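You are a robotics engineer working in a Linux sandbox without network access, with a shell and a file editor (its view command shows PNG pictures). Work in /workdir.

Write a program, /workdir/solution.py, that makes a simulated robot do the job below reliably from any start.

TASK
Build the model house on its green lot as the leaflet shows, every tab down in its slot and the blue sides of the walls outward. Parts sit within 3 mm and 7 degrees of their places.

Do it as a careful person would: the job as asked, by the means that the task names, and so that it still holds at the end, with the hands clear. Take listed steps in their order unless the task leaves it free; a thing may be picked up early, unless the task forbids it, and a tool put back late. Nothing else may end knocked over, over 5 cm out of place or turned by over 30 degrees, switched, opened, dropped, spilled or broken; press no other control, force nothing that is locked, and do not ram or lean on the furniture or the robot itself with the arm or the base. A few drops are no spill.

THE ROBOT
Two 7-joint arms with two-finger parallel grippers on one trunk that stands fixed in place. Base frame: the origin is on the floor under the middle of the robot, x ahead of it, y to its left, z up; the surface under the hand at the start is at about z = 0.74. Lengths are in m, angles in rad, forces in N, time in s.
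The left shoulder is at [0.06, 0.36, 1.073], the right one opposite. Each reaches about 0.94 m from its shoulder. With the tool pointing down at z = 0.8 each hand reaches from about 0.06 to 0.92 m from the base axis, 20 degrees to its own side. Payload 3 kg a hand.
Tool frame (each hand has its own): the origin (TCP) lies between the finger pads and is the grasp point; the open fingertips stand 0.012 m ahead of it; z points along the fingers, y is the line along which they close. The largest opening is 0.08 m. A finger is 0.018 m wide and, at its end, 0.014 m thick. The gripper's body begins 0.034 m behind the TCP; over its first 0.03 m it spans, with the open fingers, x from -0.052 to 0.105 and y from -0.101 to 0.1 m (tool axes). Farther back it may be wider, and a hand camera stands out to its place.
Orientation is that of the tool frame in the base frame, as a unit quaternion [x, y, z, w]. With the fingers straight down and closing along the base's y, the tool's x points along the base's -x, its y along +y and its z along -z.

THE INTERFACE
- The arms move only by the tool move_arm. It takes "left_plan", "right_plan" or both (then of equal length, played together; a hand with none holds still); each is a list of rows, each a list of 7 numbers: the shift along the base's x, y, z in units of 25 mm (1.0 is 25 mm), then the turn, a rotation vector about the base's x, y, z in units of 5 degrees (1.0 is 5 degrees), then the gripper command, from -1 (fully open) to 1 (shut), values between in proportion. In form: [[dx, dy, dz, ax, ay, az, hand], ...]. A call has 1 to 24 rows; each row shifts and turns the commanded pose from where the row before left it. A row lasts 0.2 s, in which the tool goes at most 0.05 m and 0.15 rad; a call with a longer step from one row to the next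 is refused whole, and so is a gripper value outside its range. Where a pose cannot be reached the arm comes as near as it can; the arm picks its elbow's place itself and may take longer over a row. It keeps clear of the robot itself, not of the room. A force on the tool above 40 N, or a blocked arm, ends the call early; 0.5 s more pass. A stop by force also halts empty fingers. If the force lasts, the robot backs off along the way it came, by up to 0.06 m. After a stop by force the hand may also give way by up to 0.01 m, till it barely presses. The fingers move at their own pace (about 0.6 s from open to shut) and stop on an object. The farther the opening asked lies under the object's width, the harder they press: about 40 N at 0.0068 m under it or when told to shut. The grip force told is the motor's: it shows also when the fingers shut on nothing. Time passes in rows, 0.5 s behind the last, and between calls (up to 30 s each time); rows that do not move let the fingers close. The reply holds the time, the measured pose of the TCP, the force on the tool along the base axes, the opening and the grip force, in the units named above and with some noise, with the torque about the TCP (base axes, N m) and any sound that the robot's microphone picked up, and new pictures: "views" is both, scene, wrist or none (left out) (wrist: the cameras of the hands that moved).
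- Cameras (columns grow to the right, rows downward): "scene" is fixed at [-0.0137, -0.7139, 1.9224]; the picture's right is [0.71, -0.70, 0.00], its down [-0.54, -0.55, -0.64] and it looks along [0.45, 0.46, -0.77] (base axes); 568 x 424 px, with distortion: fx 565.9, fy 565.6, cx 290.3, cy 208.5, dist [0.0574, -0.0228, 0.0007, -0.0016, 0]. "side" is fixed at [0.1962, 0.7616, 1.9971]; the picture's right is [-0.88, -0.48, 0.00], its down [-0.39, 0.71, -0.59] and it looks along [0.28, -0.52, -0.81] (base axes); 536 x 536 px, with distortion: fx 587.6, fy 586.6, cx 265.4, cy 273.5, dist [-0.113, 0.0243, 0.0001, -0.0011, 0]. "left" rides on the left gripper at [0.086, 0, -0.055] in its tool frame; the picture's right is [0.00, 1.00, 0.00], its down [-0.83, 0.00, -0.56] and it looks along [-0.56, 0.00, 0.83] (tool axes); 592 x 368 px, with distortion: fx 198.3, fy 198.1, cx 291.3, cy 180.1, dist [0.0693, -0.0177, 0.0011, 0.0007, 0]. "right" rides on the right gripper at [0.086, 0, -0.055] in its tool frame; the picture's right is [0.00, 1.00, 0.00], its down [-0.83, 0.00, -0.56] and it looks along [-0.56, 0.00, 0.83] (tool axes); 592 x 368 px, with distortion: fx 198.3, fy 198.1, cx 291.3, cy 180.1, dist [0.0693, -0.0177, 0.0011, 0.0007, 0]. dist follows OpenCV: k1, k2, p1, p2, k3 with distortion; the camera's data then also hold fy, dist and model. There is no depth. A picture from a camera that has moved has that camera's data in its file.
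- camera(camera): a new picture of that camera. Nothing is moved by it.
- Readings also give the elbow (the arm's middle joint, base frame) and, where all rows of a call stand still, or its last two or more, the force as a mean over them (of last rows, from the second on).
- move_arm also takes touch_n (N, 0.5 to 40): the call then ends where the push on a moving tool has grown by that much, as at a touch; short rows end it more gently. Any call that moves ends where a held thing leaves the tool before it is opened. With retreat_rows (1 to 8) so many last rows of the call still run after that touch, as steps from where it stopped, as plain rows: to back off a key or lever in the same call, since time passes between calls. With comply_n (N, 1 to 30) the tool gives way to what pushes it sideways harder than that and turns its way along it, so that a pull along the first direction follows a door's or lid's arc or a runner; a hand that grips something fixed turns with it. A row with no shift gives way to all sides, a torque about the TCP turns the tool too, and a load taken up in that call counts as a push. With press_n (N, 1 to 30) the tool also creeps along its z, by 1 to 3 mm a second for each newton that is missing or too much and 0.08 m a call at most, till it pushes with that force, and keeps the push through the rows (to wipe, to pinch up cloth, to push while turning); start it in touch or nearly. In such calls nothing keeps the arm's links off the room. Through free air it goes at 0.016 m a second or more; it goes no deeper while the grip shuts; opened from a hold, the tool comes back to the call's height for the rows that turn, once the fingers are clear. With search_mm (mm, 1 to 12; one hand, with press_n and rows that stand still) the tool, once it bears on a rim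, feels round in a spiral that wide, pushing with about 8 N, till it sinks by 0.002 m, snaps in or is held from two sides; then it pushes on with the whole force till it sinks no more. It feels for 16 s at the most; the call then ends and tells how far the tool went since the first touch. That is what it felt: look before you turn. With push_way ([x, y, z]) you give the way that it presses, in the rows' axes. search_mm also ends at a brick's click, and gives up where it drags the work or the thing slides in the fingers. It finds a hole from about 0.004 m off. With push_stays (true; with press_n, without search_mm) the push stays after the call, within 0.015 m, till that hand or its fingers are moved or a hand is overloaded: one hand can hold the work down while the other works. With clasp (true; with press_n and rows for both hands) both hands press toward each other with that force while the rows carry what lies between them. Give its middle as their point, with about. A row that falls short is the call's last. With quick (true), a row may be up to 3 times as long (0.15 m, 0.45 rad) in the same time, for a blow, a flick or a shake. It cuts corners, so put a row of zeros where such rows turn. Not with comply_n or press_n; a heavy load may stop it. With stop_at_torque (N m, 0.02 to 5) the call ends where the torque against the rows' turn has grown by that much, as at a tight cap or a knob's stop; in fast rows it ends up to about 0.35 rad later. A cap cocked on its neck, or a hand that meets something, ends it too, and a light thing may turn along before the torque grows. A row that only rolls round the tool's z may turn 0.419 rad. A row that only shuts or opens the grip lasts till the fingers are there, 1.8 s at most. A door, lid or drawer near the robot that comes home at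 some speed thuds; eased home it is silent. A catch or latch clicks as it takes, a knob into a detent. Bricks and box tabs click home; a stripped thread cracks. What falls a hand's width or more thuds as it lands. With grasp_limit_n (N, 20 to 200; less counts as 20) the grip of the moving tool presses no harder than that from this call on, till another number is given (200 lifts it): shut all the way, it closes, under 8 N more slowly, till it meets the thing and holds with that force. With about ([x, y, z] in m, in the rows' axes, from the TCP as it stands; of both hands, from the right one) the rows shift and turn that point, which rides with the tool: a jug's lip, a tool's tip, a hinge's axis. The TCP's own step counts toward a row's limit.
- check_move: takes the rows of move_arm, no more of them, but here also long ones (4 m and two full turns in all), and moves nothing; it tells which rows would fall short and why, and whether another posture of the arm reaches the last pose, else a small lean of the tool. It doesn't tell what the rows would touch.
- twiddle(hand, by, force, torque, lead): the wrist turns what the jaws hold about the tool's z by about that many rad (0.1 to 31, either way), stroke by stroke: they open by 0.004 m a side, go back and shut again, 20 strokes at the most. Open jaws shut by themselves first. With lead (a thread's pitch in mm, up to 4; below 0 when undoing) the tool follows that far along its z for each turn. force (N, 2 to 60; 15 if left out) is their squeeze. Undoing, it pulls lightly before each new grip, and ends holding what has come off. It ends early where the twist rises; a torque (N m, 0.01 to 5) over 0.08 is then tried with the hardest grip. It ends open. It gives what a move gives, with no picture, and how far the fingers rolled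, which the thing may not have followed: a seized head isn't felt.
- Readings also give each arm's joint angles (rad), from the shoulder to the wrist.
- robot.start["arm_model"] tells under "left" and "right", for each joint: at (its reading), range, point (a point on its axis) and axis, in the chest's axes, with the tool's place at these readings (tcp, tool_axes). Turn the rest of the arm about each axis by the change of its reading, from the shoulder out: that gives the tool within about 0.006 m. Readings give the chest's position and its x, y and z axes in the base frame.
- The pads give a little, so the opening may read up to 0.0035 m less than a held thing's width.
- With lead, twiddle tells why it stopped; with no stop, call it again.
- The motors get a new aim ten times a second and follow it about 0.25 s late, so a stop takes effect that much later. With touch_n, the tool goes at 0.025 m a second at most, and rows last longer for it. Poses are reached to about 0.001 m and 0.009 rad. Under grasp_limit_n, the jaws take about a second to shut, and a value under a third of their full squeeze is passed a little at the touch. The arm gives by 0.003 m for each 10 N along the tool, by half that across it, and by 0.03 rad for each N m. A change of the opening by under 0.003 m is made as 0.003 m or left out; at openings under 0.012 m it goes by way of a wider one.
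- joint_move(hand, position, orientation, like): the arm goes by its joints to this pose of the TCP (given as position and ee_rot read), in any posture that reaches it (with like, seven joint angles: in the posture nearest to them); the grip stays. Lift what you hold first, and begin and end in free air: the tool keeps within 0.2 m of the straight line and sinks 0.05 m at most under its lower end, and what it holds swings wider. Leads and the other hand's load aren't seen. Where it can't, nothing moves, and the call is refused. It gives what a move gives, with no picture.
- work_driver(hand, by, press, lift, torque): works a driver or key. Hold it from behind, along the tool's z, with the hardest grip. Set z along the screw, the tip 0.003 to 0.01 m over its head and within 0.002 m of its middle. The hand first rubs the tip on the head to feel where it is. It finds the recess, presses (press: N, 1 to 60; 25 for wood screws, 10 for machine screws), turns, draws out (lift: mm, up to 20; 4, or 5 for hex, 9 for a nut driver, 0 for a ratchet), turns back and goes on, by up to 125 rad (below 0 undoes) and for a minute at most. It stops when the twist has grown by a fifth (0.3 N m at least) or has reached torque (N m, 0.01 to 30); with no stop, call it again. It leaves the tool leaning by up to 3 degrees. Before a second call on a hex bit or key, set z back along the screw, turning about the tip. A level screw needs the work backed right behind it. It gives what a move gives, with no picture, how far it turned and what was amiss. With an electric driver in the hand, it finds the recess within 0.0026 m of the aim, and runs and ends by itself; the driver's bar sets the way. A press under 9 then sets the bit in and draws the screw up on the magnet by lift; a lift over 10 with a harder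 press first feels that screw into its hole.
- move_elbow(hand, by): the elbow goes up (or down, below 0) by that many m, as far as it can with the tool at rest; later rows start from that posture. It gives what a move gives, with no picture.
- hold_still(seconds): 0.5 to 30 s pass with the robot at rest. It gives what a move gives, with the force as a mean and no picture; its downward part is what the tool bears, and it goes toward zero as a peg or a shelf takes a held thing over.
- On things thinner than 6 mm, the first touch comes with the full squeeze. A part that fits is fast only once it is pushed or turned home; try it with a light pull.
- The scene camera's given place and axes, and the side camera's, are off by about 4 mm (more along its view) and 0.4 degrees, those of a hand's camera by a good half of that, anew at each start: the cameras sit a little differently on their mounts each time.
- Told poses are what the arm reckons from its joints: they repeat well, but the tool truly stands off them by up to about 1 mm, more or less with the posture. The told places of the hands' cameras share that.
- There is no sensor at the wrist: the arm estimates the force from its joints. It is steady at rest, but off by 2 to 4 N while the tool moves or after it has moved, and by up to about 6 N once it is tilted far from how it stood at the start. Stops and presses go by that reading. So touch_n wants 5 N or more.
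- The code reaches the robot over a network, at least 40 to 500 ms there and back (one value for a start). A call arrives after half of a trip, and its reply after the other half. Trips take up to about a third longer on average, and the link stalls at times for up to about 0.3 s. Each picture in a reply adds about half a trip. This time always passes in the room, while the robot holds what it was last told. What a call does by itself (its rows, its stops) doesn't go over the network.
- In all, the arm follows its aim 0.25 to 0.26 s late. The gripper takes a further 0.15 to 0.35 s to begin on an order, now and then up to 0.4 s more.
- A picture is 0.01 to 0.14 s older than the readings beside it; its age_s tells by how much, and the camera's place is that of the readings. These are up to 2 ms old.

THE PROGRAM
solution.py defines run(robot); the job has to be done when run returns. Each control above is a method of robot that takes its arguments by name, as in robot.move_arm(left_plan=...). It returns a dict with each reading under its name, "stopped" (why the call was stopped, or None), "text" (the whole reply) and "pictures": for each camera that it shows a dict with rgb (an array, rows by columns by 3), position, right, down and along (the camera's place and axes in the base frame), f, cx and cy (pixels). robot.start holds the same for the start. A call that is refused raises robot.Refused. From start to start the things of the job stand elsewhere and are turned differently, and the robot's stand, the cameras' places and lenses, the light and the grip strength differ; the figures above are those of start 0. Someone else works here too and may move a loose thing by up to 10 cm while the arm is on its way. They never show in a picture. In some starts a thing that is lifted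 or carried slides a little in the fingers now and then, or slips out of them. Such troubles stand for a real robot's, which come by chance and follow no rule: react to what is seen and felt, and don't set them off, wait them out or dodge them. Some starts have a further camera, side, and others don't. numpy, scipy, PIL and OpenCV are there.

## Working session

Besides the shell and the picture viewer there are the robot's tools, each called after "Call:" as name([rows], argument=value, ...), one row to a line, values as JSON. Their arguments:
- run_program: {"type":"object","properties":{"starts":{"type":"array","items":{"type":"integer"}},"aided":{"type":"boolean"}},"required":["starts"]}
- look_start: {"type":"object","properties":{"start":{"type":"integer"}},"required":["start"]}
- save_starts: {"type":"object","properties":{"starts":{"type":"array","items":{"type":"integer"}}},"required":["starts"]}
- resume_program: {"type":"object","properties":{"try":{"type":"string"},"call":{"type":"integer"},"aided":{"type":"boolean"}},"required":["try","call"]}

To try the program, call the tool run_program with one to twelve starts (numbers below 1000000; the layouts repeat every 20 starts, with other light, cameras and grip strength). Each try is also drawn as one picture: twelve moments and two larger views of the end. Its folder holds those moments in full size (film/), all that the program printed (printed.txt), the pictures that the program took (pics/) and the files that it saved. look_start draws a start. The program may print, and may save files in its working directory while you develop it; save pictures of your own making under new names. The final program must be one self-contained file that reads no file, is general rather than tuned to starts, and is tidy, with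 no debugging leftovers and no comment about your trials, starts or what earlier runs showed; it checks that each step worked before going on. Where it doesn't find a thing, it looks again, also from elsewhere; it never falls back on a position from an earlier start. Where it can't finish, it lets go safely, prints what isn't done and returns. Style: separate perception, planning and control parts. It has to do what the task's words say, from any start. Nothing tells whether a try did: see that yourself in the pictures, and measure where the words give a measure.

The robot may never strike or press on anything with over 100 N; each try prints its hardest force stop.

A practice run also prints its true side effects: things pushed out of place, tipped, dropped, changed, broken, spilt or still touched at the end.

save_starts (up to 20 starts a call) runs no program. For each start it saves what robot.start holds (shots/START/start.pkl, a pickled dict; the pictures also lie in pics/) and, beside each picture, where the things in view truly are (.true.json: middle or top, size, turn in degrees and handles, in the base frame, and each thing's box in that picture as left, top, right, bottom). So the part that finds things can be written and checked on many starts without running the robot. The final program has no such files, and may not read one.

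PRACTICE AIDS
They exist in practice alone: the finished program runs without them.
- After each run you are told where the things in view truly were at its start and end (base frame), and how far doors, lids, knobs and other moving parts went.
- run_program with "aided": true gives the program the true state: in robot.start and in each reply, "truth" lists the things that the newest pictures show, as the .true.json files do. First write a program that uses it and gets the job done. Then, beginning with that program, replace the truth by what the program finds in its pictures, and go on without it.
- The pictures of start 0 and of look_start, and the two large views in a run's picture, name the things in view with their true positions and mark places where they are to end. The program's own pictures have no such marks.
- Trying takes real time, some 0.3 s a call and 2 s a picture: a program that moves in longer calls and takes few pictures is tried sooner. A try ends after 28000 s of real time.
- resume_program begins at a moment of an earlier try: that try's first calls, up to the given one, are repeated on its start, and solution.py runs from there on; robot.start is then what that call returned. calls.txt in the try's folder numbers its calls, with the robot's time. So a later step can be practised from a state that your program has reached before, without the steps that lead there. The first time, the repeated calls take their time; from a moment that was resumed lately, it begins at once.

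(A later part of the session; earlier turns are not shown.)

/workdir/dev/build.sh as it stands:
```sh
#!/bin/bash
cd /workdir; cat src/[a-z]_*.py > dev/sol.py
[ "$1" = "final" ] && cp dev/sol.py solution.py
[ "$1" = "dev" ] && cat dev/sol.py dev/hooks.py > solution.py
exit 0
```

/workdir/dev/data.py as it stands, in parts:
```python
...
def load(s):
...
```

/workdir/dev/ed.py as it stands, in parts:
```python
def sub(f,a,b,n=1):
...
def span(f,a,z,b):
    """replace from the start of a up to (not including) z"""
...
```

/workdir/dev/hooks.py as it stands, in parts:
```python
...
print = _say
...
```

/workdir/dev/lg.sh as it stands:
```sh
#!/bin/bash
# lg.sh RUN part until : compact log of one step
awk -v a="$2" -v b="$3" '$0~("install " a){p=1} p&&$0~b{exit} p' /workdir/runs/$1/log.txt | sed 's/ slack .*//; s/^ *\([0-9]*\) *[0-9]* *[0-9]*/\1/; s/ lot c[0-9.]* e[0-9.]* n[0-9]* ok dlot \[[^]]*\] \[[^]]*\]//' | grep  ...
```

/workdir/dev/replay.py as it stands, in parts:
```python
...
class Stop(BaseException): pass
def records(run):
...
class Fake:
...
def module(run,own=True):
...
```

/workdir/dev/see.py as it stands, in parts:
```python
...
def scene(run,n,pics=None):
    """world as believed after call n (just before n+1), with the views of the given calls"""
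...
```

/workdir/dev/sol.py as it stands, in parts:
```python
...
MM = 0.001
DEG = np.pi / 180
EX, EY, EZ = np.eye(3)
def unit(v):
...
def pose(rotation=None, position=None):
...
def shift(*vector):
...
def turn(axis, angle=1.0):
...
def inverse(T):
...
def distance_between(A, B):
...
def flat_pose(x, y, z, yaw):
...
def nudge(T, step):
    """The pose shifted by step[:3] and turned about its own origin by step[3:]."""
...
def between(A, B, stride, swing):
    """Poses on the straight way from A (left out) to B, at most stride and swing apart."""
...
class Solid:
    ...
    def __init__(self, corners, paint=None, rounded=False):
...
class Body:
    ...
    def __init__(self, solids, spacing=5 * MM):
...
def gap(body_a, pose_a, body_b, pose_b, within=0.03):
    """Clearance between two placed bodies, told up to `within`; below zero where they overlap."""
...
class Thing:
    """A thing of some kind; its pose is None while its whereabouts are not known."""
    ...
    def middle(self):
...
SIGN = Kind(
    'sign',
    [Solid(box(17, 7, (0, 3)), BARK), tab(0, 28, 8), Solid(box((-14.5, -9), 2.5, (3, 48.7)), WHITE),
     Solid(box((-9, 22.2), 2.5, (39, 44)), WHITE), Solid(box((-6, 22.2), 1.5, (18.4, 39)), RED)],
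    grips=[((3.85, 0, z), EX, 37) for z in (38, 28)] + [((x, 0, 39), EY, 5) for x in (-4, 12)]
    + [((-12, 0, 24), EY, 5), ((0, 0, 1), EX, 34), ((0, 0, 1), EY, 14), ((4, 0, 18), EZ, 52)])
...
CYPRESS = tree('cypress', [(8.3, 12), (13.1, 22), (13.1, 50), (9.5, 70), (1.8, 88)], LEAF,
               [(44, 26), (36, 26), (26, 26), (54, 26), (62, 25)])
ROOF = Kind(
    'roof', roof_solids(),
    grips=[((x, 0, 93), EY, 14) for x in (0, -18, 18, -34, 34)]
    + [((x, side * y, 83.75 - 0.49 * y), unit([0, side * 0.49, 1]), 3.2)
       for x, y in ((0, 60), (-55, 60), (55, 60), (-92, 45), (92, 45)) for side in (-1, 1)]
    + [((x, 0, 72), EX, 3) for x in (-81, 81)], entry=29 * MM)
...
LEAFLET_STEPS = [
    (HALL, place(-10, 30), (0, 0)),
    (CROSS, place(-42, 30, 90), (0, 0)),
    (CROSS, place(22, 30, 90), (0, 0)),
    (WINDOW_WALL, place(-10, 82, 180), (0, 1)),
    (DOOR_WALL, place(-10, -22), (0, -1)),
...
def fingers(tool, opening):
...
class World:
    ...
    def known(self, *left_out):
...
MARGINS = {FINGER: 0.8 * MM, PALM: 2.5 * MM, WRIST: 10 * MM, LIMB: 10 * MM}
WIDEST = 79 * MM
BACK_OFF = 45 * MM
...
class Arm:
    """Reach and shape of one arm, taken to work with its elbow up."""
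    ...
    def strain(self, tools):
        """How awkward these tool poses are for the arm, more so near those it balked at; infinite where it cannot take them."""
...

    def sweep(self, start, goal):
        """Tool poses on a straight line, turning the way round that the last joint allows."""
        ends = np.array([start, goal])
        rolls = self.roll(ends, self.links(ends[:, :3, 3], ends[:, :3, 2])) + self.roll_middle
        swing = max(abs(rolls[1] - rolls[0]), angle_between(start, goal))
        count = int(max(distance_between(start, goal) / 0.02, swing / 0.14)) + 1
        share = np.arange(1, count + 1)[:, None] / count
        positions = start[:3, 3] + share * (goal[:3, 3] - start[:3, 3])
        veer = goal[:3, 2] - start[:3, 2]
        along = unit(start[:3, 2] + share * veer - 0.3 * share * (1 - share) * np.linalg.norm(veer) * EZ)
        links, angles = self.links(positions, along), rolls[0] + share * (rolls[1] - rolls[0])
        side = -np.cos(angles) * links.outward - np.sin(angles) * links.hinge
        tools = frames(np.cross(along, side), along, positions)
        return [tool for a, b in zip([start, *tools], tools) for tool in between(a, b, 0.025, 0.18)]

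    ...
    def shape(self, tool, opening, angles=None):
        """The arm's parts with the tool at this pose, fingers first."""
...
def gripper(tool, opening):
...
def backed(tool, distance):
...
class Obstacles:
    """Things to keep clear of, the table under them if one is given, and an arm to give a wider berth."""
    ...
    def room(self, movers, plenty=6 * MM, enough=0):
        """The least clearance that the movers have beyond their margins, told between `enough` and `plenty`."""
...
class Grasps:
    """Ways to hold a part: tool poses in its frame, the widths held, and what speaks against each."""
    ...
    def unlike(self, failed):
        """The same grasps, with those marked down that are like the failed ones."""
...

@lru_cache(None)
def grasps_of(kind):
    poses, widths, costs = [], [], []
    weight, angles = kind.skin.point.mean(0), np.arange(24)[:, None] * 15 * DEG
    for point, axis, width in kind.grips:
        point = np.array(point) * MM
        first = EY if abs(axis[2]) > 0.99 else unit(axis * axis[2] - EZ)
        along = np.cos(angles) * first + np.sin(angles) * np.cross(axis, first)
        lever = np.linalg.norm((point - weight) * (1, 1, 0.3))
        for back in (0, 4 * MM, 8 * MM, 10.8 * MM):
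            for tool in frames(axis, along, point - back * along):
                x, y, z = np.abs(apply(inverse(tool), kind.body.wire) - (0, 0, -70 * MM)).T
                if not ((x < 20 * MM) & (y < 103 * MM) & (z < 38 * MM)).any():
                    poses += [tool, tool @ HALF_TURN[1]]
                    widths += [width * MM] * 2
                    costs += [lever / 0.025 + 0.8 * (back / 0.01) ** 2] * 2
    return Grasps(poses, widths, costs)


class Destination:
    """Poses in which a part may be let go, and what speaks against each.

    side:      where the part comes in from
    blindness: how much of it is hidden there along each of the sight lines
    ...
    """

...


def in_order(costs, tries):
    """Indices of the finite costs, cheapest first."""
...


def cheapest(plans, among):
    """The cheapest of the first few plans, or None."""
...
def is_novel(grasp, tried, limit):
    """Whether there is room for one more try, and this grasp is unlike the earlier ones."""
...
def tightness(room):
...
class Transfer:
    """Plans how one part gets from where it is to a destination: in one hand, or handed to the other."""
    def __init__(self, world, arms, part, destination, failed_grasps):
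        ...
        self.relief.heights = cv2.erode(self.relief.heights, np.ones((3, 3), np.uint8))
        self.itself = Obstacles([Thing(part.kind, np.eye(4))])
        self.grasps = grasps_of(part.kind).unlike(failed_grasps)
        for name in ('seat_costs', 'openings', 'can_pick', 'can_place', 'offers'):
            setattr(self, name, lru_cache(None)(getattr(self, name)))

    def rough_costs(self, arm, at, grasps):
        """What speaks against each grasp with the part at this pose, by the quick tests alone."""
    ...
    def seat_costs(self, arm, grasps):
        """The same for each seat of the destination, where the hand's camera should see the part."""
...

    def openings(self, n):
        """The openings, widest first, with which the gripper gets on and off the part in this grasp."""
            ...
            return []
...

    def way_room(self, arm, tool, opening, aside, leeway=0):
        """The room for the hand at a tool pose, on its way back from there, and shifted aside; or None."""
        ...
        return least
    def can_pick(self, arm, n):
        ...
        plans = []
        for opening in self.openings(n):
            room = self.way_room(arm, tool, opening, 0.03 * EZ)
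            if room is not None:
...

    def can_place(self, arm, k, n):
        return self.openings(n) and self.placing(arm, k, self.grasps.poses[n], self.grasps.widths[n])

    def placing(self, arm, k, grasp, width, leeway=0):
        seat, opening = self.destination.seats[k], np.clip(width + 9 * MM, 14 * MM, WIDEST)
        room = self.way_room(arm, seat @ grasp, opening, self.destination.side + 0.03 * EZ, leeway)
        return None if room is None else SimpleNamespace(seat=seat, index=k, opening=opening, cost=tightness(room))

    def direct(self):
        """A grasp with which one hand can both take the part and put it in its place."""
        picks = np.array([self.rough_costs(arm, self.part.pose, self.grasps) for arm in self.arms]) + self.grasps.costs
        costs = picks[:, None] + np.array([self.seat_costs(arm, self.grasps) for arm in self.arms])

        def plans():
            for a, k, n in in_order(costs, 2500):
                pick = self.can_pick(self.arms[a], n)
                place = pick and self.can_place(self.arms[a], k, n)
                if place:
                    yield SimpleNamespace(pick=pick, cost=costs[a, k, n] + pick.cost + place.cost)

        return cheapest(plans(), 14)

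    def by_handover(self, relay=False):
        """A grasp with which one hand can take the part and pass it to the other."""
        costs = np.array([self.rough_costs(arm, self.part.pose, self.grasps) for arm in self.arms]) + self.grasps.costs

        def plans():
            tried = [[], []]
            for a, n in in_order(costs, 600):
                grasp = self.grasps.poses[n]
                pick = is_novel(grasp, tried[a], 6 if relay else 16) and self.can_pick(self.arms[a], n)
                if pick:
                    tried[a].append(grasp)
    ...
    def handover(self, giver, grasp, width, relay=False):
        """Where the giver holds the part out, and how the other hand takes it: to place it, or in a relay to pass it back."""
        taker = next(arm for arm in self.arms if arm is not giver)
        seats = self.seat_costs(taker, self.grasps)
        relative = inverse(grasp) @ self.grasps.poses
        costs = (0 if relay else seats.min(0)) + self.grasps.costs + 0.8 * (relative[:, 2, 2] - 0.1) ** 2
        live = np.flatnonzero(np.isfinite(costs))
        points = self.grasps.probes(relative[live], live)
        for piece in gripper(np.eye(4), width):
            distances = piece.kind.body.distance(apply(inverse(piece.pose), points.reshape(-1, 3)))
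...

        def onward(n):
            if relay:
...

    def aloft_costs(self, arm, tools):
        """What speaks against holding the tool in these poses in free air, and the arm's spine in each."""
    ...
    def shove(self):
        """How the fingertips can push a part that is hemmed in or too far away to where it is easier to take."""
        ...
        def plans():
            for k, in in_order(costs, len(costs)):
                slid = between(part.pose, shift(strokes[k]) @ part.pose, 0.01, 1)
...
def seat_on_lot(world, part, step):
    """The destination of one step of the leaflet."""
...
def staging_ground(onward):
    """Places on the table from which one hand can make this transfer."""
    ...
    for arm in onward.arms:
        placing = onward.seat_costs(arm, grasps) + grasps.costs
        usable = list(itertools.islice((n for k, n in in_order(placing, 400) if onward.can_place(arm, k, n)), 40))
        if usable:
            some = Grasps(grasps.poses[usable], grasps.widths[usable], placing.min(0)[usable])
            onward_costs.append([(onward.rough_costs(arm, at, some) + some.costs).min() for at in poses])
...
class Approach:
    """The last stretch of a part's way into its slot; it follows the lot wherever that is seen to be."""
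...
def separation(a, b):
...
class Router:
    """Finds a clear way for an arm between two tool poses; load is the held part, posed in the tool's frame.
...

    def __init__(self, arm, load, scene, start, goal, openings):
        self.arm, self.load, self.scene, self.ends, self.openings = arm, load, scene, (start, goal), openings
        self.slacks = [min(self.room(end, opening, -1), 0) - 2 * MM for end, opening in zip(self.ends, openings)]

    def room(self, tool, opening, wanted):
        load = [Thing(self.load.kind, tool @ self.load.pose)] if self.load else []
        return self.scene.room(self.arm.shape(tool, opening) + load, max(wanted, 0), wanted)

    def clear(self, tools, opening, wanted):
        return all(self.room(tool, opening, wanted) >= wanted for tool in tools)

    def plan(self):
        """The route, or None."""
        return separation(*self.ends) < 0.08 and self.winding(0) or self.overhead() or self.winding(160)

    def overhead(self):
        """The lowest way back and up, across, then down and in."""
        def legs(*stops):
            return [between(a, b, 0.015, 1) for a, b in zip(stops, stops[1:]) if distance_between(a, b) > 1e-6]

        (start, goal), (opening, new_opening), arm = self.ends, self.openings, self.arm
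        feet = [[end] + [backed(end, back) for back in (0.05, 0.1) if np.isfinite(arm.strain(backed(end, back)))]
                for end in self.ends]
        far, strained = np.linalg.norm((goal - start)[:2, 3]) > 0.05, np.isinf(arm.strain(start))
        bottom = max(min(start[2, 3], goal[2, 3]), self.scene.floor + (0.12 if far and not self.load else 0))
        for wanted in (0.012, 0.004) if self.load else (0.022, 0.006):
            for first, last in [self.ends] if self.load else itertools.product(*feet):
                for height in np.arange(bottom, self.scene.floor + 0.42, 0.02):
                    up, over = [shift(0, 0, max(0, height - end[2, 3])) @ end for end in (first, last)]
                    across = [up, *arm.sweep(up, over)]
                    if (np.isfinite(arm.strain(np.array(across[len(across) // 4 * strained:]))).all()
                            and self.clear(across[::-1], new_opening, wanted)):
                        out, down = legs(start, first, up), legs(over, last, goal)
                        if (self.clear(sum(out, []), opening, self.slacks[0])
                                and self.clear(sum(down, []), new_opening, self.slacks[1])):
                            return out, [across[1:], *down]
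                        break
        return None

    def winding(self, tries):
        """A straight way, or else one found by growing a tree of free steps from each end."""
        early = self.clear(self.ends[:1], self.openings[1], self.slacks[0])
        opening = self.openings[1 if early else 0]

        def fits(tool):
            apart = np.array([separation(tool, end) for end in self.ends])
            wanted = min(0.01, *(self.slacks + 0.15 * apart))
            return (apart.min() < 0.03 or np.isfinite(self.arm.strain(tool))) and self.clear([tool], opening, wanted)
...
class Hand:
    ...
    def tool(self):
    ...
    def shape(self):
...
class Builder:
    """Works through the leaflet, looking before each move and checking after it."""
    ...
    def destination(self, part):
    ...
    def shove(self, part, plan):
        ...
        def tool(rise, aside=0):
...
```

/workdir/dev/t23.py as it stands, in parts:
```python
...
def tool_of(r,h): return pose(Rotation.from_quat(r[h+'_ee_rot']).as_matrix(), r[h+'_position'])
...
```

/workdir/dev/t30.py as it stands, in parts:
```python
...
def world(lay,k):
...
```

```bash
cd /workdir/dev; cat > t53.py <<'E'
from see import *
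import time
w,_=scene('014_start18',427); arms=w.arms; p=w.parts[13]
print(p.kind.name,p.pose.round(3),w.stand.pose.round(2),w.table.low,w.table.high)
for t in w.known(): print(t.kind.name,t.middle.round(2),end='; ')
d=seat_on_lot(w,p,LEAFLET_STEPS[13]); t=Transfer(w,arms,p,d,[]); print(d.seats[0][:3,3])
sc=Obstacles(w.known(p),w.table)
def worst(arm,T,o):
    c=[(round(1e3*(gap(x.kind.body,x.pose,t.kind.body,t.pose,.02)-MARGINS[x.kind]),1),x.kind.name,t.kind.name) for x in arm.shape(T,o) for t in sc.things if np.linalg.norm(x.middle-t.middle)<x.kind.body.radius+t.kind.body.radius+.02]; return min(c,default=None)
for arm in arms:
    s=t.seat_costs(arm,t.grasps); rc=t.rough_costs(arm,p.pose,t.grasps); print(arm.name,'seat finite',np.isfinite(s).sum(),'pick finite',np.isfinite(rc).sum(),'can',sum(bool(t.can_pick(arm,n)) for n, in in_order(rc,999)), 'canplace',sum(bool(t.can_place(arm,k,n)) for k,n in in_order(s,999)))
    for n, in in_order(rc,12):
        T=p.pose@t.grasps.poses[n]; print((t.grasps.poses[n][:3,3]*1e3).round(),T[:3,2].round(2),rc[n].round(2),t.openings(n),worst(arm,T,t.grasps.widths[n]+.009),[round(float(arm.strain(x)),1) for x in(backed(T,.015),backed(T,.045),shift(0,0,.03)@T)])
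s=staging_ground(t); print(s and len(s.seats))
E
python t53.py;  ./lg.sh 014_start18 sign "install fence" | head -24
```

```text
sign [[-0.95 -0.31 -0.02  0.87]
 [ 0.31 -0.95 -0.01 -0.09]
 [-0.01 -0.02  1.    0.75]
 [ 0.    0.    0.    1.  ]] [[ 1.   -0.01  0.    1.06]
 [ 0.01  1.    0.    0.02]
 [-0.   -0.    1.    0.74]
 [ 0.    0.    0.    1.  ]] [ 0.28 -0.65] [1.1  0.64]
leaflet [1.06 0.02 0.87]; lot [ 0.65 -0.    0.75]; rack [0.65 0.33 0.75]; strip [ 0.62 -0.33  0.75]; hall wall [0.68 0.01 0.78]; cross wall [0.68 0.04 0.78]; cross wall [ 0.68 -0.02  0.78]; window wall [0.73 0.01 0.79]; door wall [0.62 0.01 0.79]; gable [0.68 0.09 0.8 ]; gable [ 0.68 -0.08  0.8 ]; porch [0.61 0.04 0.78]; chimney [ 0.68 -0.09  0.81]; roof [0.68 0.01 0.84]; cherry tree [ 0.59 -0.12  0.79]; cypress [0.72 0.13 0.8 ]; cypress [0.67 0.13 0.8 ]; sign [ 0.87 -0.09  0.77]; fence [0.67 0.45 0.76]; [0.57 0.11 0.76]
left seat finite 108 pick finite 0 can 0 canplace 43
right seat finite 92 pick finite 40 can 0 canplace 62
[17.  0. 48.] [ 0.49 -0.14 -0.86] 1.07 [np.float64(0.021), np.float64(0.014000000000000002)] (np.float32(-2.7), 'wrist', 'chimney') [0.5, 0.4, 0.5]
[16.  0. 46.] [ 0.49 -0.14 -0.86] 1.09 [np.float64(0.021), np.float64(0.014000000000000002)] (np.float32(-5.3), 'wrist', 'chimney') [0.5, 0.4, 0.5]
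[14.  0. 42.] [ 0.49 -0.14 -0.86] 1.13 [np.float64(0.021), np.float64(0.014000000000000002)] (np.float32(-9.1), 'wrist', 'chimney') [0.5, 0.5, 0.5]
[12.  0. 39.] [ 0.49 -0.14 -0.86] 1.17 [np.float64(0.021), np.float64(0.014000000000000002)] (np.float32(-12.9), 'wrist', 'chimney') [0.6, 0.5, 0.6]
[ 1.  0. 48.] [ 0.49 -0.14 -0.86] 1.28 [np.float64(0.021), np.float64(0.014000000000000002)] (np.float32(-4.9), 'wrist', 'chimney') [0.6, 0.5, 0.7]
[-0.  0. 46.] [ 0.49 -0.14 -0.86] 1.33 [np.float64(0.021), np.float64(0.014000000000000002)] (np.float32(-7.4), 'wrist', 'chimney') [0.7, 0.5, 0.7]
[-2.  0. 42.] [ 0.49 -0.14 -0.86] 1.41 [np.float64(0.021), np.float64(0.014000000000000002)] (np.float32(-10.8), 'wrist', 'chimney') [0.7, 0.5, 0.7]
[-4.  0. 39.] [ 0.49 -0.14 -0.86] 1.49 [np.float64(0.021), np.float64(0.014000000000000002)] (np.float32(-14.0), 'wrist', 'chimney') [0.7, 0.5, 0.8]
[-7.  0. 33.] [ 0.49 -0.14 -0.86] 1.64 [np.float64(0.021), np.float64(0.014000000000000002)] (np.float32(-19.6), 'wrist', 'chimney') [0.8, 0.5, 0.9]
[-7.  0. 33.] [ 0.49 -0.14 -0.86] 1.68 [np.float64(0.021), np.float64(0.014000000000000002)] (np.float32(-19.6), 'wrist', 'chimney') [0.9, 0.6, 0.9]
[-8.  0. 31.] [ 0.49 -0.14 -0.86] 1.73 [np.float64(0.021), np.float64(0.014000000000000002)] (np.float32(-22.0), 'wrist', 'chimney') [0.9, 0.5, 1.0]
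[-8.  0. 31.] [ 0.49 -0.14 -0.86] 1.77 [np.float64(0.021), np.float64(0.014000000000000002)] (np.float32(-22.0), 'wrist', 'chimney') [0.9, 0.6, 1.0]
80
420 install sign
427   absent ['rack']
427   search rack v2 c1.2 e0.91 n722 ok at [648. 334. 748.] z[ -0.   0. 100.] 
427   search sign v2 c2.0 e0.75 n2866 ok at [870. -91. 768.] z[ -2.  -1. 100.] ERR[ 1.2 -0.3 -0.2]
427  pick NONE
427  pick NONE
427  shove NONE
427 SAY setback: there was no room to take the sign
427 install sign
431   search sign v2 c2.0 e0.79 n2266 ok at [870. -92. 768.] z[ -1.   0. 100.] ERR[ 0.8 -0.6  0. ]
431  pick NONE
431  pick NONE
431  shove NONE
431 SAY setback: there was no room to take the sign
431 install sign
435   absent ['rack']
435   search rack v2 c1.3 e0.93 n696 ok at [648. 334. 748.] z[ -0.   0. 100.] 
435   search sign v2 c2.0 e0.80 n2807 ok at [870. -91. 768.] z[ -2.  -2. 100.] ERR[ 1.5 -0.1 -0.3]
435  pick NONE
435  pick NONE
435  shove NONE
435 SAY setback: there was no room to take the sign
435 install sign
439   search sign v2 c2.0 e0.81 n2190 ok at [870. -91. 768.] z[ -1.   0. 100.] ERR[ 1.1 -0.4 -0.1]
```

```bash
cd /workdir/dev; cat calls.py; python calls.py 014_start32 412 419 2>&1 | cut -c1-260; awk '$1>=405 && $1<=420' ../runs/014_start32/log.txt | cut -c1-200
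```

```text
"""calls.py RUN a b : one line per call"""
import pickle,sys,numpy as np
from scipy.spatial.transform import Rotation as R
np.set_printoptions(precision=2,suppress=True,linewidth=220)
f=open('/workdir/runs/%s/rec.pkl'%sys.argv[1],'rb'); a,b=map(int,sys.argv[2:4]); n=-1
while n<b:
    try: name,k,r=pickle.load(f)
    except EOFError: break
    n+=1
    if n<a: continue
    hs=[h for h in('left','right') if h+'_plan' in k or k.get('hand')==h]
    s=''
    for h in hs:
        p=np.array(k.get(h+'_plan',[[0]*7])); q=R.from_quat(r[h+'_ee_rot']).as_matrix()
        s+=' %s rows%d sum%s -> p%s z%s J%s el%s'%(h,len(p),(p[:,:3].sum(0)*25).round(),(np.array(r[h+'_position'])*1e3).round(),q[:,2],np.array(r[h+'_joint angles']),np.array(r[h+'_elbow']))
    print(n,name,round(r.get('t',0)),s,(r.get('stopped') or '')[:120], (r.get('text') or '')[:300] if len(sys.argv)>4 else '')
412 move_arm 982  left rows7 sum[ 0. -3. -5.] -> p[ 605. -224.  884.] z[ 0.07 -0.46 -0.89] J[0.56 0.87 0.3  1.41 0.16 0.51 0.11] el[0.29 0.18 1.22]  
413 move_arm 984  left rows1 sum[0. 0. 0.] -> p[ 605. -224.  884.] z[ 0.07 -0.46 -0.89] J[0.56 0.87 0.3  1.41 0.16 0.51 0.11] el[0.29 0.18 1.22]  
414 move_arm 985  right rows1 sum[0. 0. 0.] -> p[ 599. -240.  851.] z[-0.27  0.92 -0.28] J[-0.26  0.72  0.16  1.85  1.01  1.47  0.81] el[ 0.32 -0.41  1.26]  
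415 move_arm 987  right rows7 sum[ 12. -42.  13.] -> p[ 612. -282.  864.] z[-0.27  0.92 -0.28] J[-0.3   0.73  0.13  1.78  0.96  1.55  0.83] el[ 0.32 -0.43  1.25]  
416 move_arm 989  right rows22 sum[-252. -218.  236.] -> p[ 611. -284.  971.] z[-0.26  0.92 -0.3 ] J[-0.32  0.51  0.14  1.85  0.97  1.62  0.95] el[ 0.28 -0.42  1.31] stopped in row 5 (left hand): the force on the tool passed its limit at 43 N (the readings are
417 move_arm 994  right rows20 sum[-251. -216.  129.] -> p[ 360. -500. 1098.] z[-0. -0. -1.] J[-0.41 -0.72 -0.02  2.65 -0.02  1.2  -0.41] el[-0.07 -0.3   1.37]  
418 move_arm 1000  left rows24 sum[170. 377.  16.] -> p[775. 146. 927.] z[ 0.02 -0.25 -0.97] J[-0.07  0.77  0.42  1.4  -0.05  0.94 -1.25] el[0.34 0.34 1.25]  
419 move_arm 1002  left rows5 sum[  0.   0. -80.] -> p[775. 146. 847.] z[ 0.02 -0.25 -0.97] J[-0.05  0.89  0.39  1.41 -0.07  0.81 -1.27] el[0.35 0.34 1.21]  
 410   974   75   fit_in_hand c2.3 e0.89 n7787 ok in tool [ 0.  -0.1 -0.5] [ 0.  -0.2  0.3] ERR[ 0.5 -0.7 -0.7]
 411   980   75   feel left - left [ 0.4 -0.4 -0.4] [ 0.2 -0.2  0.1] F[-1.6  0.   1.1] w40.6
 412   982   75   feel left - left [-0.   0.6  0.3] [-0.1  0.3  0.1] F[-1.9 -0.7 -1. ] w40.6
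 413   984   75   take w24.2 F[-2.7 -2.2  1. ]
 416   989   76   STOPPED stopped in row 5 (left hand): the force on the tool passed its limit at 43 N (the readings are from after the stop) (hand on the other arm); the comma
 416   989   76 SAY setback: the right hand did not get where it was sent
 416   989   76 recover Setback('the right hand did not get where it was sent')
 416   989   76 install cypress
 416   989   76  place left tilt15 k18 c0.3
 416   989   76  insert left
```

```bash
cd /workdir/dev; cat > t54.py <<'E'
from see import *
R=[r for i,(n,k,r) in zip(range(418),records('014_start32'))]; K=[k for i,(n,k,r) in zip(range(418),records('014_start32'))]
A={h:Arm(h,R[0]) for h in('left','right')}
def shape(r,h): return A[h].shape(tool_of(r,h),r[h+'_gripper_width'],np.array(r[h+'_joint angles']))
for i in(414,415,416):
    r=R[i]; c=sorted((round(float(gap(a.kind.body,a.pose,b.kind.body,b.pose,.06))*1e3,1),'R'+a.kind.name,'L'+b.kind.name) for a in shape(r,'right') for b in shape(r,'left')); print(i,c[:4],r['left_force'],r['right_force'])
print(R[416]['stopped']); print(np.array(K[416]['right_plan'])[:8].round(2))
T=tool_of(R[415],'right'); L=shape(R[415],'left')
for row in K[416]['right_plan'][:9]:
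    T=nudge(T,np.r_[np.array(row[:3])*.025,np.array(row[3:6])*5*DEG]); S=A['right'].shape(T,R[415]['right_gripper_width'])
    print((T[:3,3]*1e3).round(),sorted((round(float(gap(a.kind.body,a.pose,b.kind.body,b.pose,.06))*1e3,1),'R'+a.kind.name,'L'+b.kind.name) for a in S for b in L)[:3])
print(tool_of(R[415],'left').round(3)); print(tool_of(R[415],'right').round(3))
E
python t54.py
```

```text
414 [(11.4, 'Rfinger', 'Lfinger'), (11.5, 'Rhand', 'Lfinger'), (12.9, 'Rhand', 'Lhand'), (13.5, 'Rfinger', 'Lfinger')] [-2.0, -0.5, 1.1] [-1.9, -2.0, -0.7]
415 [(16.8, 'Rfinger', 'Lfinger'), (19.3, 'Rfinger', 'Lfinger'), (25.5, 'Rfinger', 'Lfinger'), (34.3, 'Rfinger', 'Lfinger')] [-1.4, 0.2, 1.2] [-0.4, -0.8, -1.7]
416 [(0.6, 'Rfinger', 'Lhand'), (15.9, 'Rfinger', 'Lfinger'), (17.5, 'Rfinger', 'Lhand'), (22.9, 'Rhand', 'Lhand')] [-5.5, 1.0, -2.8] [1.2, -2.7, 4.7]
stopped in row 5 (left hand): the force on the tool passed its limit at 43 N (the readings are from after the stop) (hand on the other arm); the commanded pose is now the measured one
[[ 0.01 -0.01  1.44  0.    0.    0.    0.12]
 [ 0.    0.    1.44  0.    0.    0.    0.12]
 [ 0.    0.    1.44  0.    0.    0.    0.12]
 [ 0.    0.    1.44  0.    0.    0.    0.12]
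 [ 0.    0.    1.44  0.    0.    0.    0.12]
 [ 0.    0.    0.    0.    0.    0.    0.12]
 [-0.69 -0.6   0.15 -0.71 -1.3   0.37  0.12]
 [-0.66 -0.58  0.15 -0.72 -1.27  0.46  0.12]]
[ 612. -282.  900.] [(18.4, 'Rfinger', 'Lfinger'), (21.1, 'Rfinger', 'Lfinger'), (23.1, 'Rhand', 'Lhand')]
[ 612. -282.  936.] [(-0.9, 'Rfinger', 'Lhand'), (15.7, 'Rfinger', 'Lfinger'), (19.5, 'Rfinger', 'Lhand')]
[ 612. -282.  972.] [(4.3, 'Rfinger', 'Lhand'), (23.9, 'Rfinger', 'Lhand'), (24.6, 'Rfinger', 'Lfinger')]
[ 612. -282. 1008.] [(10.3, 'Rfinger', 'Lhand'), (17.0, 'Rfinger', 'Lhand'), (40.4, 'Rhand', 'Lhand')]
[ 612. -282. 1044.] [(23.9, 'Rfinger', 'Lhand'), (23.9, 'Rfinger', 'Lhand'), (52.5, 'Rhand', 'Lhand')]
[ 612. -282. 1044.] [(23.9, 'Rfinger', 'Lhand'), (23.9, 'Rfinger', 'Lhand'), (52.5, 'Rhand', 'Lhand')]
[ 595. -297. 1048.] [(26.5, 'Rfinger', 'Lhand'), (34.3, 'Rfinger', 'Lhand'), (58.7, 'Rhand', 'Lhand')]
[ 578. -311. 1052.] [(44.3, 'Rfinger', 'Lhand'), (47.0, 'Rfinger', 'Lhand'), (60.0, 'Rfinger', 'Lfinger')]
[ 562. -325. 1055.] [(40.1, 'Rfinger', 'Lhand'), (60.0, 'Rfinger', 'Lfinger'), (60.0, 'Rfinger', 'Lfinger')]
[[-0.88  0.48  0.07  0.6 ]
 [ 0.4   0.8  -0.46 -0.22]
 [-0.27 -0.37 -0.89  0.88]
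 [ 0.    0.    0.    1.  ]]
[[ 0.15  0.95 -0.27  0.61]
 [ 0.33  0.21  0.92 -0.28]
 [ 0.93 -0.23 -0.28  0.86]
 [ 0.    0.    0.    1.  ]]
```

```bash
cd /workdir/dev; cat > e1.py <<'E'
from ed import *
span('d','    def __init__(self, arm, load, scene, start, goal, openings):','    def winding(self, tries):','''    def __init__(self, arm, load, scene, start, goal, openings):
        self.arm, self.load, self.scene, self.ends, self.openings = arm, load, scene, (start, goal), openings
        self.end_rooms = [scene.room(self.movers(end, opening), 0.01, -1) for end, opening in zip(self.ends, openings)]

    def movers(self, tool, opening):
        return self.arm.shape(tool, opening) + ([Thing(self.load.kind, tool @ self.load.pose)] if self.load else [])

    def clear(self, tools, opening, wanted):
        return all(self.scene.room(self.movers(tool, opening), max(wanted, 0), wanted) >= wanted for tool in tools)

    def slacks(self, wanted):
        """The room asked for near each end: about what is wanted, or what the end itself has."""
        return np.minimum(self.end_rooms, wanted) - 2 * MM

    def plan(self):
        """The roomiest kind of route that there is, or None."""
        cruises = (0.012, 0.004) if self.load else (0.022, 0.006)
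        routes = (self.overhead(wanted, self.slacks(beside)) for beside in (7 * MM, 2 * MM) for wanted in cruises)
        return separation(*self.ends) < 0.08 and self.winding(0) or next(filter(None, routes), None) or self.winding(600)

    def overhead(self, wanted, slacks):
        """The lowest way back and up, across, then down and in."""
        def legs(*stops):
            return [between(a, b, 0.01, 0.1) for a, b in zip(stops, stops[1:]) if distance_between(a, b) > 1e-6]

        (start, goal), (opening, new_opening), arm = self.ends, self.openings, self.arm
        feet = [[end] + [backed(end, back) for back in (0.05, 0.1) if np.isfinite(arm.strain(backed(end, back)))]
                for end in self.ends]
        far, strained = np.linalg.norm((goal - start)[:2, 3]) > 0.05, np.isinf(arm.strain(start))
        bottom = max(min(start[2, 3], goal[2, 3]), self.scene.floor + (0.12 if far and not self.load else 0))
        for first, last in [self.ends] if self.load else itertools.product(*feet):
            for height in np.arange(bottom, self.scene.floor + 0.42, 0.02):
                up, over = arm.raised(first, height), arm.raised(last, height)
                across = [up, *arm.sweep(up, over)]
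                if (np.isfinite(arm.strain(np.array(across[len(across) // 4 * strained:]))).all()
                        and self.clear(across[::-1], new_opening, wanted)):
                    out, down = legs(start, first, up), legs(over, last, goal)
                    if self.clear(sum(out, []), opening, slacks[0]) and self.clear(sum(down, []), new_opening, slacks[1]):
                        return out, [across[1:], *down]
                    break
        return None

''')
sub('d','''        early = self.clear(self.ends[:1], self.openings[1], self.slacks[0])
''','''        slacks = self.slacks(2 * MM)
        early = self.clear(self.ends[:1], self.openings[1], slacks[0])
''')
sub('d','*(self.slacks + 0.15 * apart)','*(slacks + 0.15 * apart)')
sub('d','''    def sweep(self, start, goal):''','''    def raised(self, tool, height):
        """The tool brought up to a height, leaning outward if it is out of reach there otherwise."""
        if height <= tool[2, 3]:
            return tool
        hinge = unit(np.cross(tool[:3, 3] - self.shoulder, EZ))
        tools = np.array([nudge(tool, np.r_[0, 0, height - tool[2, 3], lean * DEG * hinge]) for lean in (0, 10, 20, 30)])
        return tools[np.isfinite(self.strain(tools)).argmax()]

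    def sweep(self, start, goal):''')
sub('d','np.arange(24)[:, None] * 15 * DEG','np.arange(48)[:, None] * 7.5 * DEG')
sub('b','(54, 26), (62, 25)])','(54, 26), (62, 25), (70, 22)])')
E
python e1.py; ./build.sh; python route.py ../runs/014_start17/log.txt.route1 2>&1 | cut -c1-200 | head -2;  python t53.py | sed -n 5,12p | cut -c1-150|grep finite; time python t50.py | tail -12
```

```text
[1, 2] 0.1
../runs/014_start17/log.txt.route1 True [0.53 0.15 0.86] [-0.8  -0.57 -0.16] [ 0.82 -0.02  0.86] [ 0.25 -0.03 -0.97] 0.0204 0.0204 <sol.Thing object at 0x7f279f069df0>
left seat finite 197 pick finite 0 can 0 canplace 73
right seat finite 168 pick finite 77 can 4 canplace 117
 [ 0.65 -0.22  0.73 -0.57]
 [ 0.32  0.95  0.    0.75]
 [ 0.    0.    0.    1.  ]] [[-1.    0.02  0.    0.71]
 [-0.02 -1.    0.    0.06]
 [ 0.    0.    1.    0.76]
 [ 0.    0.    0.    1.  ]]
[ 0.84 -0.01  0.76] [array([0.06, 0.36, 1.07]), array([ 0.06, -0.36,  1.07])]
left finite 1776 grasps 744 of 19680
1 [(1074, np.int64(0), np.int64(17596))]
1074 [ 4. -2. 80.] [ 0.33 -0.19 -0.92] [ 0.81 -0.45  0.38] 1.23 0.5730591752145199
right finite 1824 grasps 864 of 19680
0 []
real	0m2.836s
user	0m2.775s
sys	0m0.060s
```

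```bash
cd /workdir/dev; cat > e2.py <<'E'
from ed import *
sub('b','(70, 22)])','(70, 21)])')
sub('d','def in_order(costs, tries):','def in_order(costs, tries=None):')
span('d','''    def openings(self, n):''','''    def way_room(''','')
sub('d','''class Destination:''','''@lru_cache(None)
def openings_of(kind, n):
    """The openings, widest first, with which the gripper gets on and off a part in its nth grasp."""
    grasp, width, itself = grasps_of(kind).poses[n], grasps_of(kind).widths[n], [Thing(kind, np.eye(4))]
    if Obstacles(fingers(grasp, width + 1.5 * MM)).room(itself, 1 * MM) < 0:
        return []
    return [opening for opening in np.clip([width + 16 * MM, width + 9 * MM], 14 * MM, WIDEST) if all(
        Obstacles(itself).room(gripper(backed(grasp, back), opening), 1 * MM) >= 0 for back in (0, 0.012, 0.028))]


class Destination:''')
sub('d','''        self.itself = Obstacles([Thing(part.kind, np.eye(4))])
        self.grasps = grasps_of(part.kind).unlike(failed_grasps)
        for name in ('seat_costs', 'openings', 'can_pick', 'can_place', 'offers'):
''','''        self.grasps, self.rooms_at_seats = grasps_of(part.kind).unlike(failed_grasps), {}
        for name in ('seat_costs', 'can_pick', 'best_place', 'offers'):
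''')
sub('d','for opening in self.openings(n):\n            room','for opening in openings_of(self.part.kind, n):\n            room')
span('d','    def can_place(self, arm, k, n):','    def direct(self):','''    def can_place(self, arm, k, n):
        place = self.placing(arm, k, self.grasps.poses[n], self.grasps.widths[n])
        return place if place and openings_of(self.part.kind, n) else None

    def best_place(self, arm, n):
        return cheapest((self.can_place(arm, k, n) for k, in in_order(self.seat_costs(arm, self.grasps)[:, n], 24)), 1)

    def placing(self, arm, k, grasp, width, leeway=0):
        seat, opening = self.destination.seats[k], np.clip(width + 9 * MM, 14 * MM, WIDEST)
        case = arm, opening, leeway, np.rint(seat @ grasp * 1e4).astype(int).tobytes()
        if case not in self.rooms_at_seats:
            self.rooms_at_seats[case] = self.way_room(arm, seat @ grasp, opening, self.destination.side + 0.03 * EZ, leeway)
        room = self.rooms_at_seats[case]
        return None if room is None else SimpleNamespace(seat=seat, index=k, opening=opening, cost=tightness(room))

''')
sub('d','''            for a, k, n in in_order(costs, 2500):
                pick = self.can_pick(self.arms[a], n)
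                place = pick and self.can_place(self.arms[a], k, n)
                if place:
                    yield SimpleNamespace(pick=pick, cost=costs[a, k, n] + pick.cost + place.cost)

        return cheapest(plans(), 14)''','''            for a, k, n in in_order(costs, 40000):
                pick = self.can_pick(self.arms[a], n)
                place = pick and self.can_place(self.arms[a], k, n)
                if place:
                    yield SimpleNamespace(pick=pick, cost=costs[a, k, n] + pick.cost + place.cost)

        return cheapest(plans(), 30)''')
sub('d','for a, n in in_order(costs, 600):','for a, n in in_order(costs, 3000):')
span('d','''        def onward(n):''','''    def aloft_costs''','''        def plans():
            tried, useful = [], (n for n, in in_order(costs) if relay or self.best_place(taker, n))
            for n in itertools.islice(useful, 800):
                taking, taken_width = self.grasps.poses[n], self.grasps.widths[n]
                for opening in openings_of(self.part.kind, n)[:1] if is_novel(taking, tried, 16) else ():
                    room = min(holding.room(gripper(backed(relative[n], back), opening), 8 * MM)
                               for back in (0, 0.02, BACK_OFF)) - 2 * MM
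                    if room < 0:
                        continue
                    tried.append(taking)
                    sequel = self.handover(taker, taking, taken_width) if relay else self.best_place(taker, n)
                    meeting = sequel and self.meeting(giver, taker, relative[n], inverse(grasp), max(opening, release))
                    if meeting:
                        yield SimpleNamespace(giver_tool=meeting.tool, grasp=taking, width=taken_width, opening=opening,
                                              release=release, cost=costs[n] + tightness(room) + sequel.cost + meeting.cost)

        return cheapest(plans(), 2 if relay else 4)

''')
sub('d','''        seats = self.seat_costs(taker, self.grasps)
        relative = inverse(grasp) @ self.grasps.poses
        costs = (0 if relay else seats.min(0)) + self.grasps.costs + 0.8 * (relative[:, 2, 2] - 0.1) ** 2
''','''        relative = inverse(grasp) @ self.grasps.poses
        costs = self.grasps.costs + 0.8 * (relative[:, 2, 2] - 0.1) ** 2
        if not relay:
            costs += self.seat_costs(taker, self.grasps).min(0)
''')
sub('d','''        placing = onward.seat_costs(arm, grasps) + grasps.costs
        usable = list(itertools.islice((n for k, n in in_order(placing, 400) if onward.can_place(arm, k, n)), 40))
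        if usable:
            some = Grasps(grasps.poses[usable], grasps.widths[usable], placing.min(0)[usable])''','''        placing = onward.seat_costs(arm, grasps).min(0) + grasps.costs
        usable = list(itertools.islice((n for n, in in_order(placing) if onward.best_place(arm, n)), 100))
        if usable:
            some = Grasps(grasps.poses[usable], grasps.widths[usable], placing[usable])''')
sub('d','for k, in in_order(costs, len(costs)):','for k, in in_order(costs):')
E
python e2.py; ./build.sh; grep -n "self.openings(n)\|self.itself" sol.py
cat > mkw.py <<'E'
from replay import *
for run,lay in [a.split(':') for a in sys.argv[1:]]:
    m=module(run)
    def stop(b,part):
        W=b.world; pickle.dump(([t.pose for t in [W.stand,*W.bases,*W.parts]],dict(vars(W.table))),open(f'/workdir/dev/world{lay}.pkl','wb')); raise Stop()
    m.Builder.install=stop
    try: m.run(Fake(run,10**9),open(os.devnull,'w'))
    except Stop: pass
    print(run,lay)
E
cat replay.py | head -30; ls ../runs | grep "01[24]_" | tr '\n' ' '
```

```text
"""replay.py RUN: replays a recorded try through the current sources; use replay(run, stop_at) from scripts."""
import os,sys,pickle,types
os.environ['OMP_NUM_THREADS']=os.environ['OPENBLAS_NUM_THREADS']='1'
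import cv2,numpy as np
class Stop(BaseException): pass
def records(run):
    f=open(f'/workdir/runs/{run}/rec.pkl','rb')
    while True:
        try: name,k,r=pickle.load(f)
        except EOFError: return
        r.setdefault('text','')
        for p in r["pictures"].values(): p["rgb"]=cv2.imdecode(p["rgb"],1)
        yield name,k,r
class Fake:
    class Refused(Exception): pass
    def __init__(s,run,stop): s.it=records(run); s.start=next(s.it)[2]; s.n=0; s.stop=stop
    def __getattr__(s,name):
        def call(**k):
            s.n+=1
            if s.n>s.stop: raise Stop
            n,kk,r=next(s.it,(None,)*3)
            if n!=name or set(kk)!=set(k): print('DIVERGED at',s.n,n,name); raise Stop
            return r
        return call
def module(run,own=True):
    m=types.ModuleType('m'); src=open(f'/workdir/runs/{run}/solution.py').read() if own else open('/workdir/dev/sol.py').read()+open('/workdir/dev/hooks.py').read()
    exec(compile(src,f'/workdir/runs/{run}/solution.py' if own else 'sol','exec'),m.__dict__); return m
def replay(m,run,stop=10**9,log=None):
    try: m.run(Fake(run,stop),log or open(os.devnull,'w'))
    except Stop: pass
012_start0 012_start10 012_start11 012_start12 012_start13 012_start15 012_start19 012_start2 012_start3 012_start5 012_start6 012_start8 014_start1 014_start14 014_start16 014_start17 014_start18 014_start28 014_start32 014_start35 014_start39 014_start4 014_start7 014_start9 
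```

```bash
cd /workdir/dev; (python mkw.py 012_start12:12 012_start13:13 012_start15:15 012_start19:19 >/dev/null &  python mkw.py 014_start14:14 014_start16:16 014_start17:17 014_start18:18 > /dev/null; wait); ls world*.pkl | wc -l
cat > scan.py <<'E'
"""scan.py a b [steps]: planning-only feasibility on the real layouts (0..19) and synthetic ones (>=20)"""
import os; os.environ['OMP_NUM_THREADS']=os.environ['OPENBLAS_NUM_THREADS']='1'
from t30 import *
def layout(seed):
    if seed<20: return world(seed,0)
    rng=np.random.default_rng(seed)
    while True:
        w=world(rng.integers(20),0); w.lot.pose=flat_pose(rng.uniform(.6,.725),rng.uniform(-.11,.13),w.lot.pose[2,3],(rng.choice([0,-90,180,180,90])+rng.uniform(-20,20))*DEG)
        if Obstacles(w.known(w.lot)).room([w.lot],.02)<.012: continue
        for p in w.parts:
            if p.kind in(SIGN,ROOF) or p.kind is CYPRESS and p.pose[2,2]<.5:
                for _ in range(200):
                    lo,hi={SIGN:((.4,-.58),(.88,-.06)),ROOF:((.72,-.49),(.9,-.14)),CYPRESS:((.42,-.57),(.75,-.05))}[p.kind]
                    T=turn(EZ,rng.uniform(0,7))@p.pose; T[:2,3]=rng.uniform(lo,hi)
                    if Obstacles(w.known(p)).room([Thing(p.kind,T)],.03)>=.015: p.pose=T; break
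        return w
def at_step(seed,k):
    w=layout(seed)
    for p,s in list(zip(w.parts,LEAFLET_STEPS))[:k]: p.pose=w.lot.pose@s[1]
    return w,w.parts[k]
def route(w,arm,p,a,b,o,grasp=None):
    other=arms[arm is arms[0]]
    return Router(arm,grasp is not None and Thing(p.kind,inverse(grasp)) or None,Obstacles(w.known(p if grasp is not None else None),w.table,other.parked),a,b,o).plan()
def test(w,k):
    p=w.parts[k]; d=seat_on_lot(w,p,LEAFLET_STEPS[k]); t=Transfer(w,arms,p,d,[]); pick=t.pick()
    if not pick:
        s=staging_ground(t); return 'S' if s and Transfer(w,arms,p,s,[]).pick() else 'NONE(%s%s)'%('' if s else 'noplace','shove' if t.shove() else '')
    arm,g,wd=pick.arm,pick.grasp,pick.width; out=''
    if not route(w,arm,p,arm.parking,backed(p.pose@g,BACK_OFF),(WIDEST,pick.opening)): out+='NOROUTE1'
    tool=shift(0,0,.014)@p.pose@g
    for relays in((False,True),(False,),()):
        place=t.place(arm,g,wd); h=not place and cheapest((t.handover(arm,g,wd,r) for r in relays),1)
        if not h: break
        if not route(w,arm,p,tool,h.giver_tool,(wd,wd),g): out+='NOROUTE2'
        tool=h.giver_tool@inverse(g)@h.grasp; arm,g,wd=arms[arm is arms[0]],h.grasp,h.width; out+='H'
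    if not place: return out+'NOPLACE'
    p.pose=tool@inverse(g); a=Approach(w,p,place.seat,d.side)
    if not np.isfinite(arm.strain(a.hover@g)): out+='HOVER'
    if not route(w,arm,p,tool,a.hover@g,(wd,wd),g): out+='NOROUTE3'
    return out+'%.0f'%place.cost
if __name__=='__main__':
  for seed in range(int(sys.argv[1]),int(sys.argv[2])):
    out=[]; t0=time.time()
    for k in (eval(sys.argv[3]) if len(sys.argv)>3 else range(15)):
        w,p=at_step(seed,k); out.append('%s:%s'%(p.kind.name[:3],test(w,k)))
    print(seed,w.lot.pose[:2,3],round(np.arctan2(w.lot.pose[1,0],w.lot.pose[0,0])/DEG),' '.join(out),'%.0fs'%(time.time()-t0),flush=True)
E
(python scan.py 0 10 > /tmp/s1.txt 2>&1 & python scan.py 10 20 > /tmp/s2.txt 2>&1; wait); cat /tmp/s1.txt /tmp/s2.txt
```

```text
20
0 [0.57 0.07] 12 hal:0 cro:0 cro:0 win:0 doo:0 gab:0 gab:0 por:0 chi:0 roo:0 che:0 cyp:H2 cyp:H2 sig:0 fen:2 16s
1 [0.68 0.  ] -81 hal:0 cro:0 cro:0 win:0 doo:0 gab:0 gab:0 por:0 chi:0 roo:0 che:0 cyp:H0 cyp:3 sig:0 fen:3 13s
2 [0.67 0.11] 162 hal:0 cro:0 cro:0 win:0 doo:0 gab:0 gab:0 por:S chi:0 roo:0 che:0 cyp:4 cyp:H2 sig:S fen:2 18s
3 [0.56 0.05] 152 hal:0 cro:0 cro:0 win:0 doo:0 gab:0 gab:0 por:1 chi:0 roo:0 che:0 cyp:H0 cyp:H2 sig:0 fen:3 15s
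4 [0.62 0.04] -176 hal:0 cro:0 cro:0 win:0 doo:0 gab:0 gab:0 por:0 chi:0 roo:0 che:0 cyp:2 cyp:H0 sig:HH0 fen:3 15s
5 [0.68 0.02] 169 hal:0 cro:0 cro:0 win:1 doo:0 gab:H2 gab:0 por:1 chi:0 roo:0 che:0 cyp:HH1 cyp:H2 sig:S fen:2 21s
6 [ 0.69 -0.1 ] -90 hal:0 cro:0 cro:1 win:0 doo:0 gab:0 gab:1 por:0 chi:0 roo:0 che:0 cyp:3 cyp:H0 sig:0 fen:2 12s
7 [0.62 0.12] -177 hal:0 cro:0 cro:0 win:0 doo:0 gab:1 gab:0 por:0 chi:0 roo:0 che:0 cyp:H0 cyp:H0 sig:0 fen:3 12s
8 [ 0.69 -0.04] -93 hal:0 cro:0 cro:0 win:1 doo:0 gab:0 gab:1 por:0 chi:0 roo:0 che:0 cyp:H0 cyp:3 sig:0 fen:2 11s
9 [ 0.66 -0.01] 176 hal:0 cro:0 cro:0 win:0 doo:0 gab:0 gab:0 por:0 chi:0 roo:0 che:0 cyp:H1 cyp:H1 sig:S fen:2 14s
10 [ 0.6  -0.03] 1 hal:0 cro:0 cro:0 win:0 doo:0 gab:0 gab:0 por:1 chi:0 roo:0 che:0 cyp:H1 cyp:H1 sig:0 fen:3 16s
11 [0.7  0.08] 10 hal:0 cro:0 cro:0 win:0 doo:0 gab:0 gab:0 por:0 chi:0 roo:0 che:3 cyp:3 cyp:H0 sig:0 fen:3 13s
12 [0.71 0.  ] -87 hal:0 cro:0 cro:0 win:HOVER1 doo:0 gab:0 gab:1 por:0 chi:0 roo:NONE(shove) che:0 cyp:H0 cyp:H0 sig:0 fen:2 19s
13 [0.57 0.06] 178 hal:0 cro:0 cro:0 win:0 doo:0 gab:0 gab:0 por:0 chi:0 roo:0 che:0 cyp:2 cyp:H0 sig:0 fen:3 11s
14 [0.7  0.05] -97 hal:0 cro:0 cro:0 win:0 doo:0 gab:0 gab:0 por:0 chi:0 roo:0 che:0 cyp:H0 cyp:3 sig:0 fen:3 11s
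15 [ 0.59 -0.04] -16 hal:0 cro:0 cro:0 win:0 doo:0 gab:0 gab:0 por:1 chi:0 roo:0 che:0 cyp:NONE(shove) cyp:H0 sig:H0 fen:2 17s
16 [0.71 0.06] -179 hal:0 cro:0 cro:0 win:0 doo:0 gab:1 gab:0 por:0 chi:0 roo:0 che:0 cyp:H2 cyp:H2 sig:S fen:2 13s
17 [0.68 0.01] 174 hal:0 cro:0 cro:0 win:0 doo:0 gab:H2 gab:0 por:1 chi:0 roo:0 che:0 cyp:H1 cyp:H2 sig:S fen:2 16s
18 [ 0.65 -0.  ] -89 hal:0 cro:0 cro:0 win:0 doo:0 gab:0 gab:0 por:0 chi:0 roo:0 che:0 cyp:H0 cyp:3 sig:HH0 fen:3 13s
19 [ 0.62 -0.08] -166 hal:0 cro:0 cro:0 win:1 doo:0 gab:0 gab:0 por:0 chi:0 roo:NONE(shove) che:0 cyp:H1 cyp:HH0 sig:1 fen:3 17s
```

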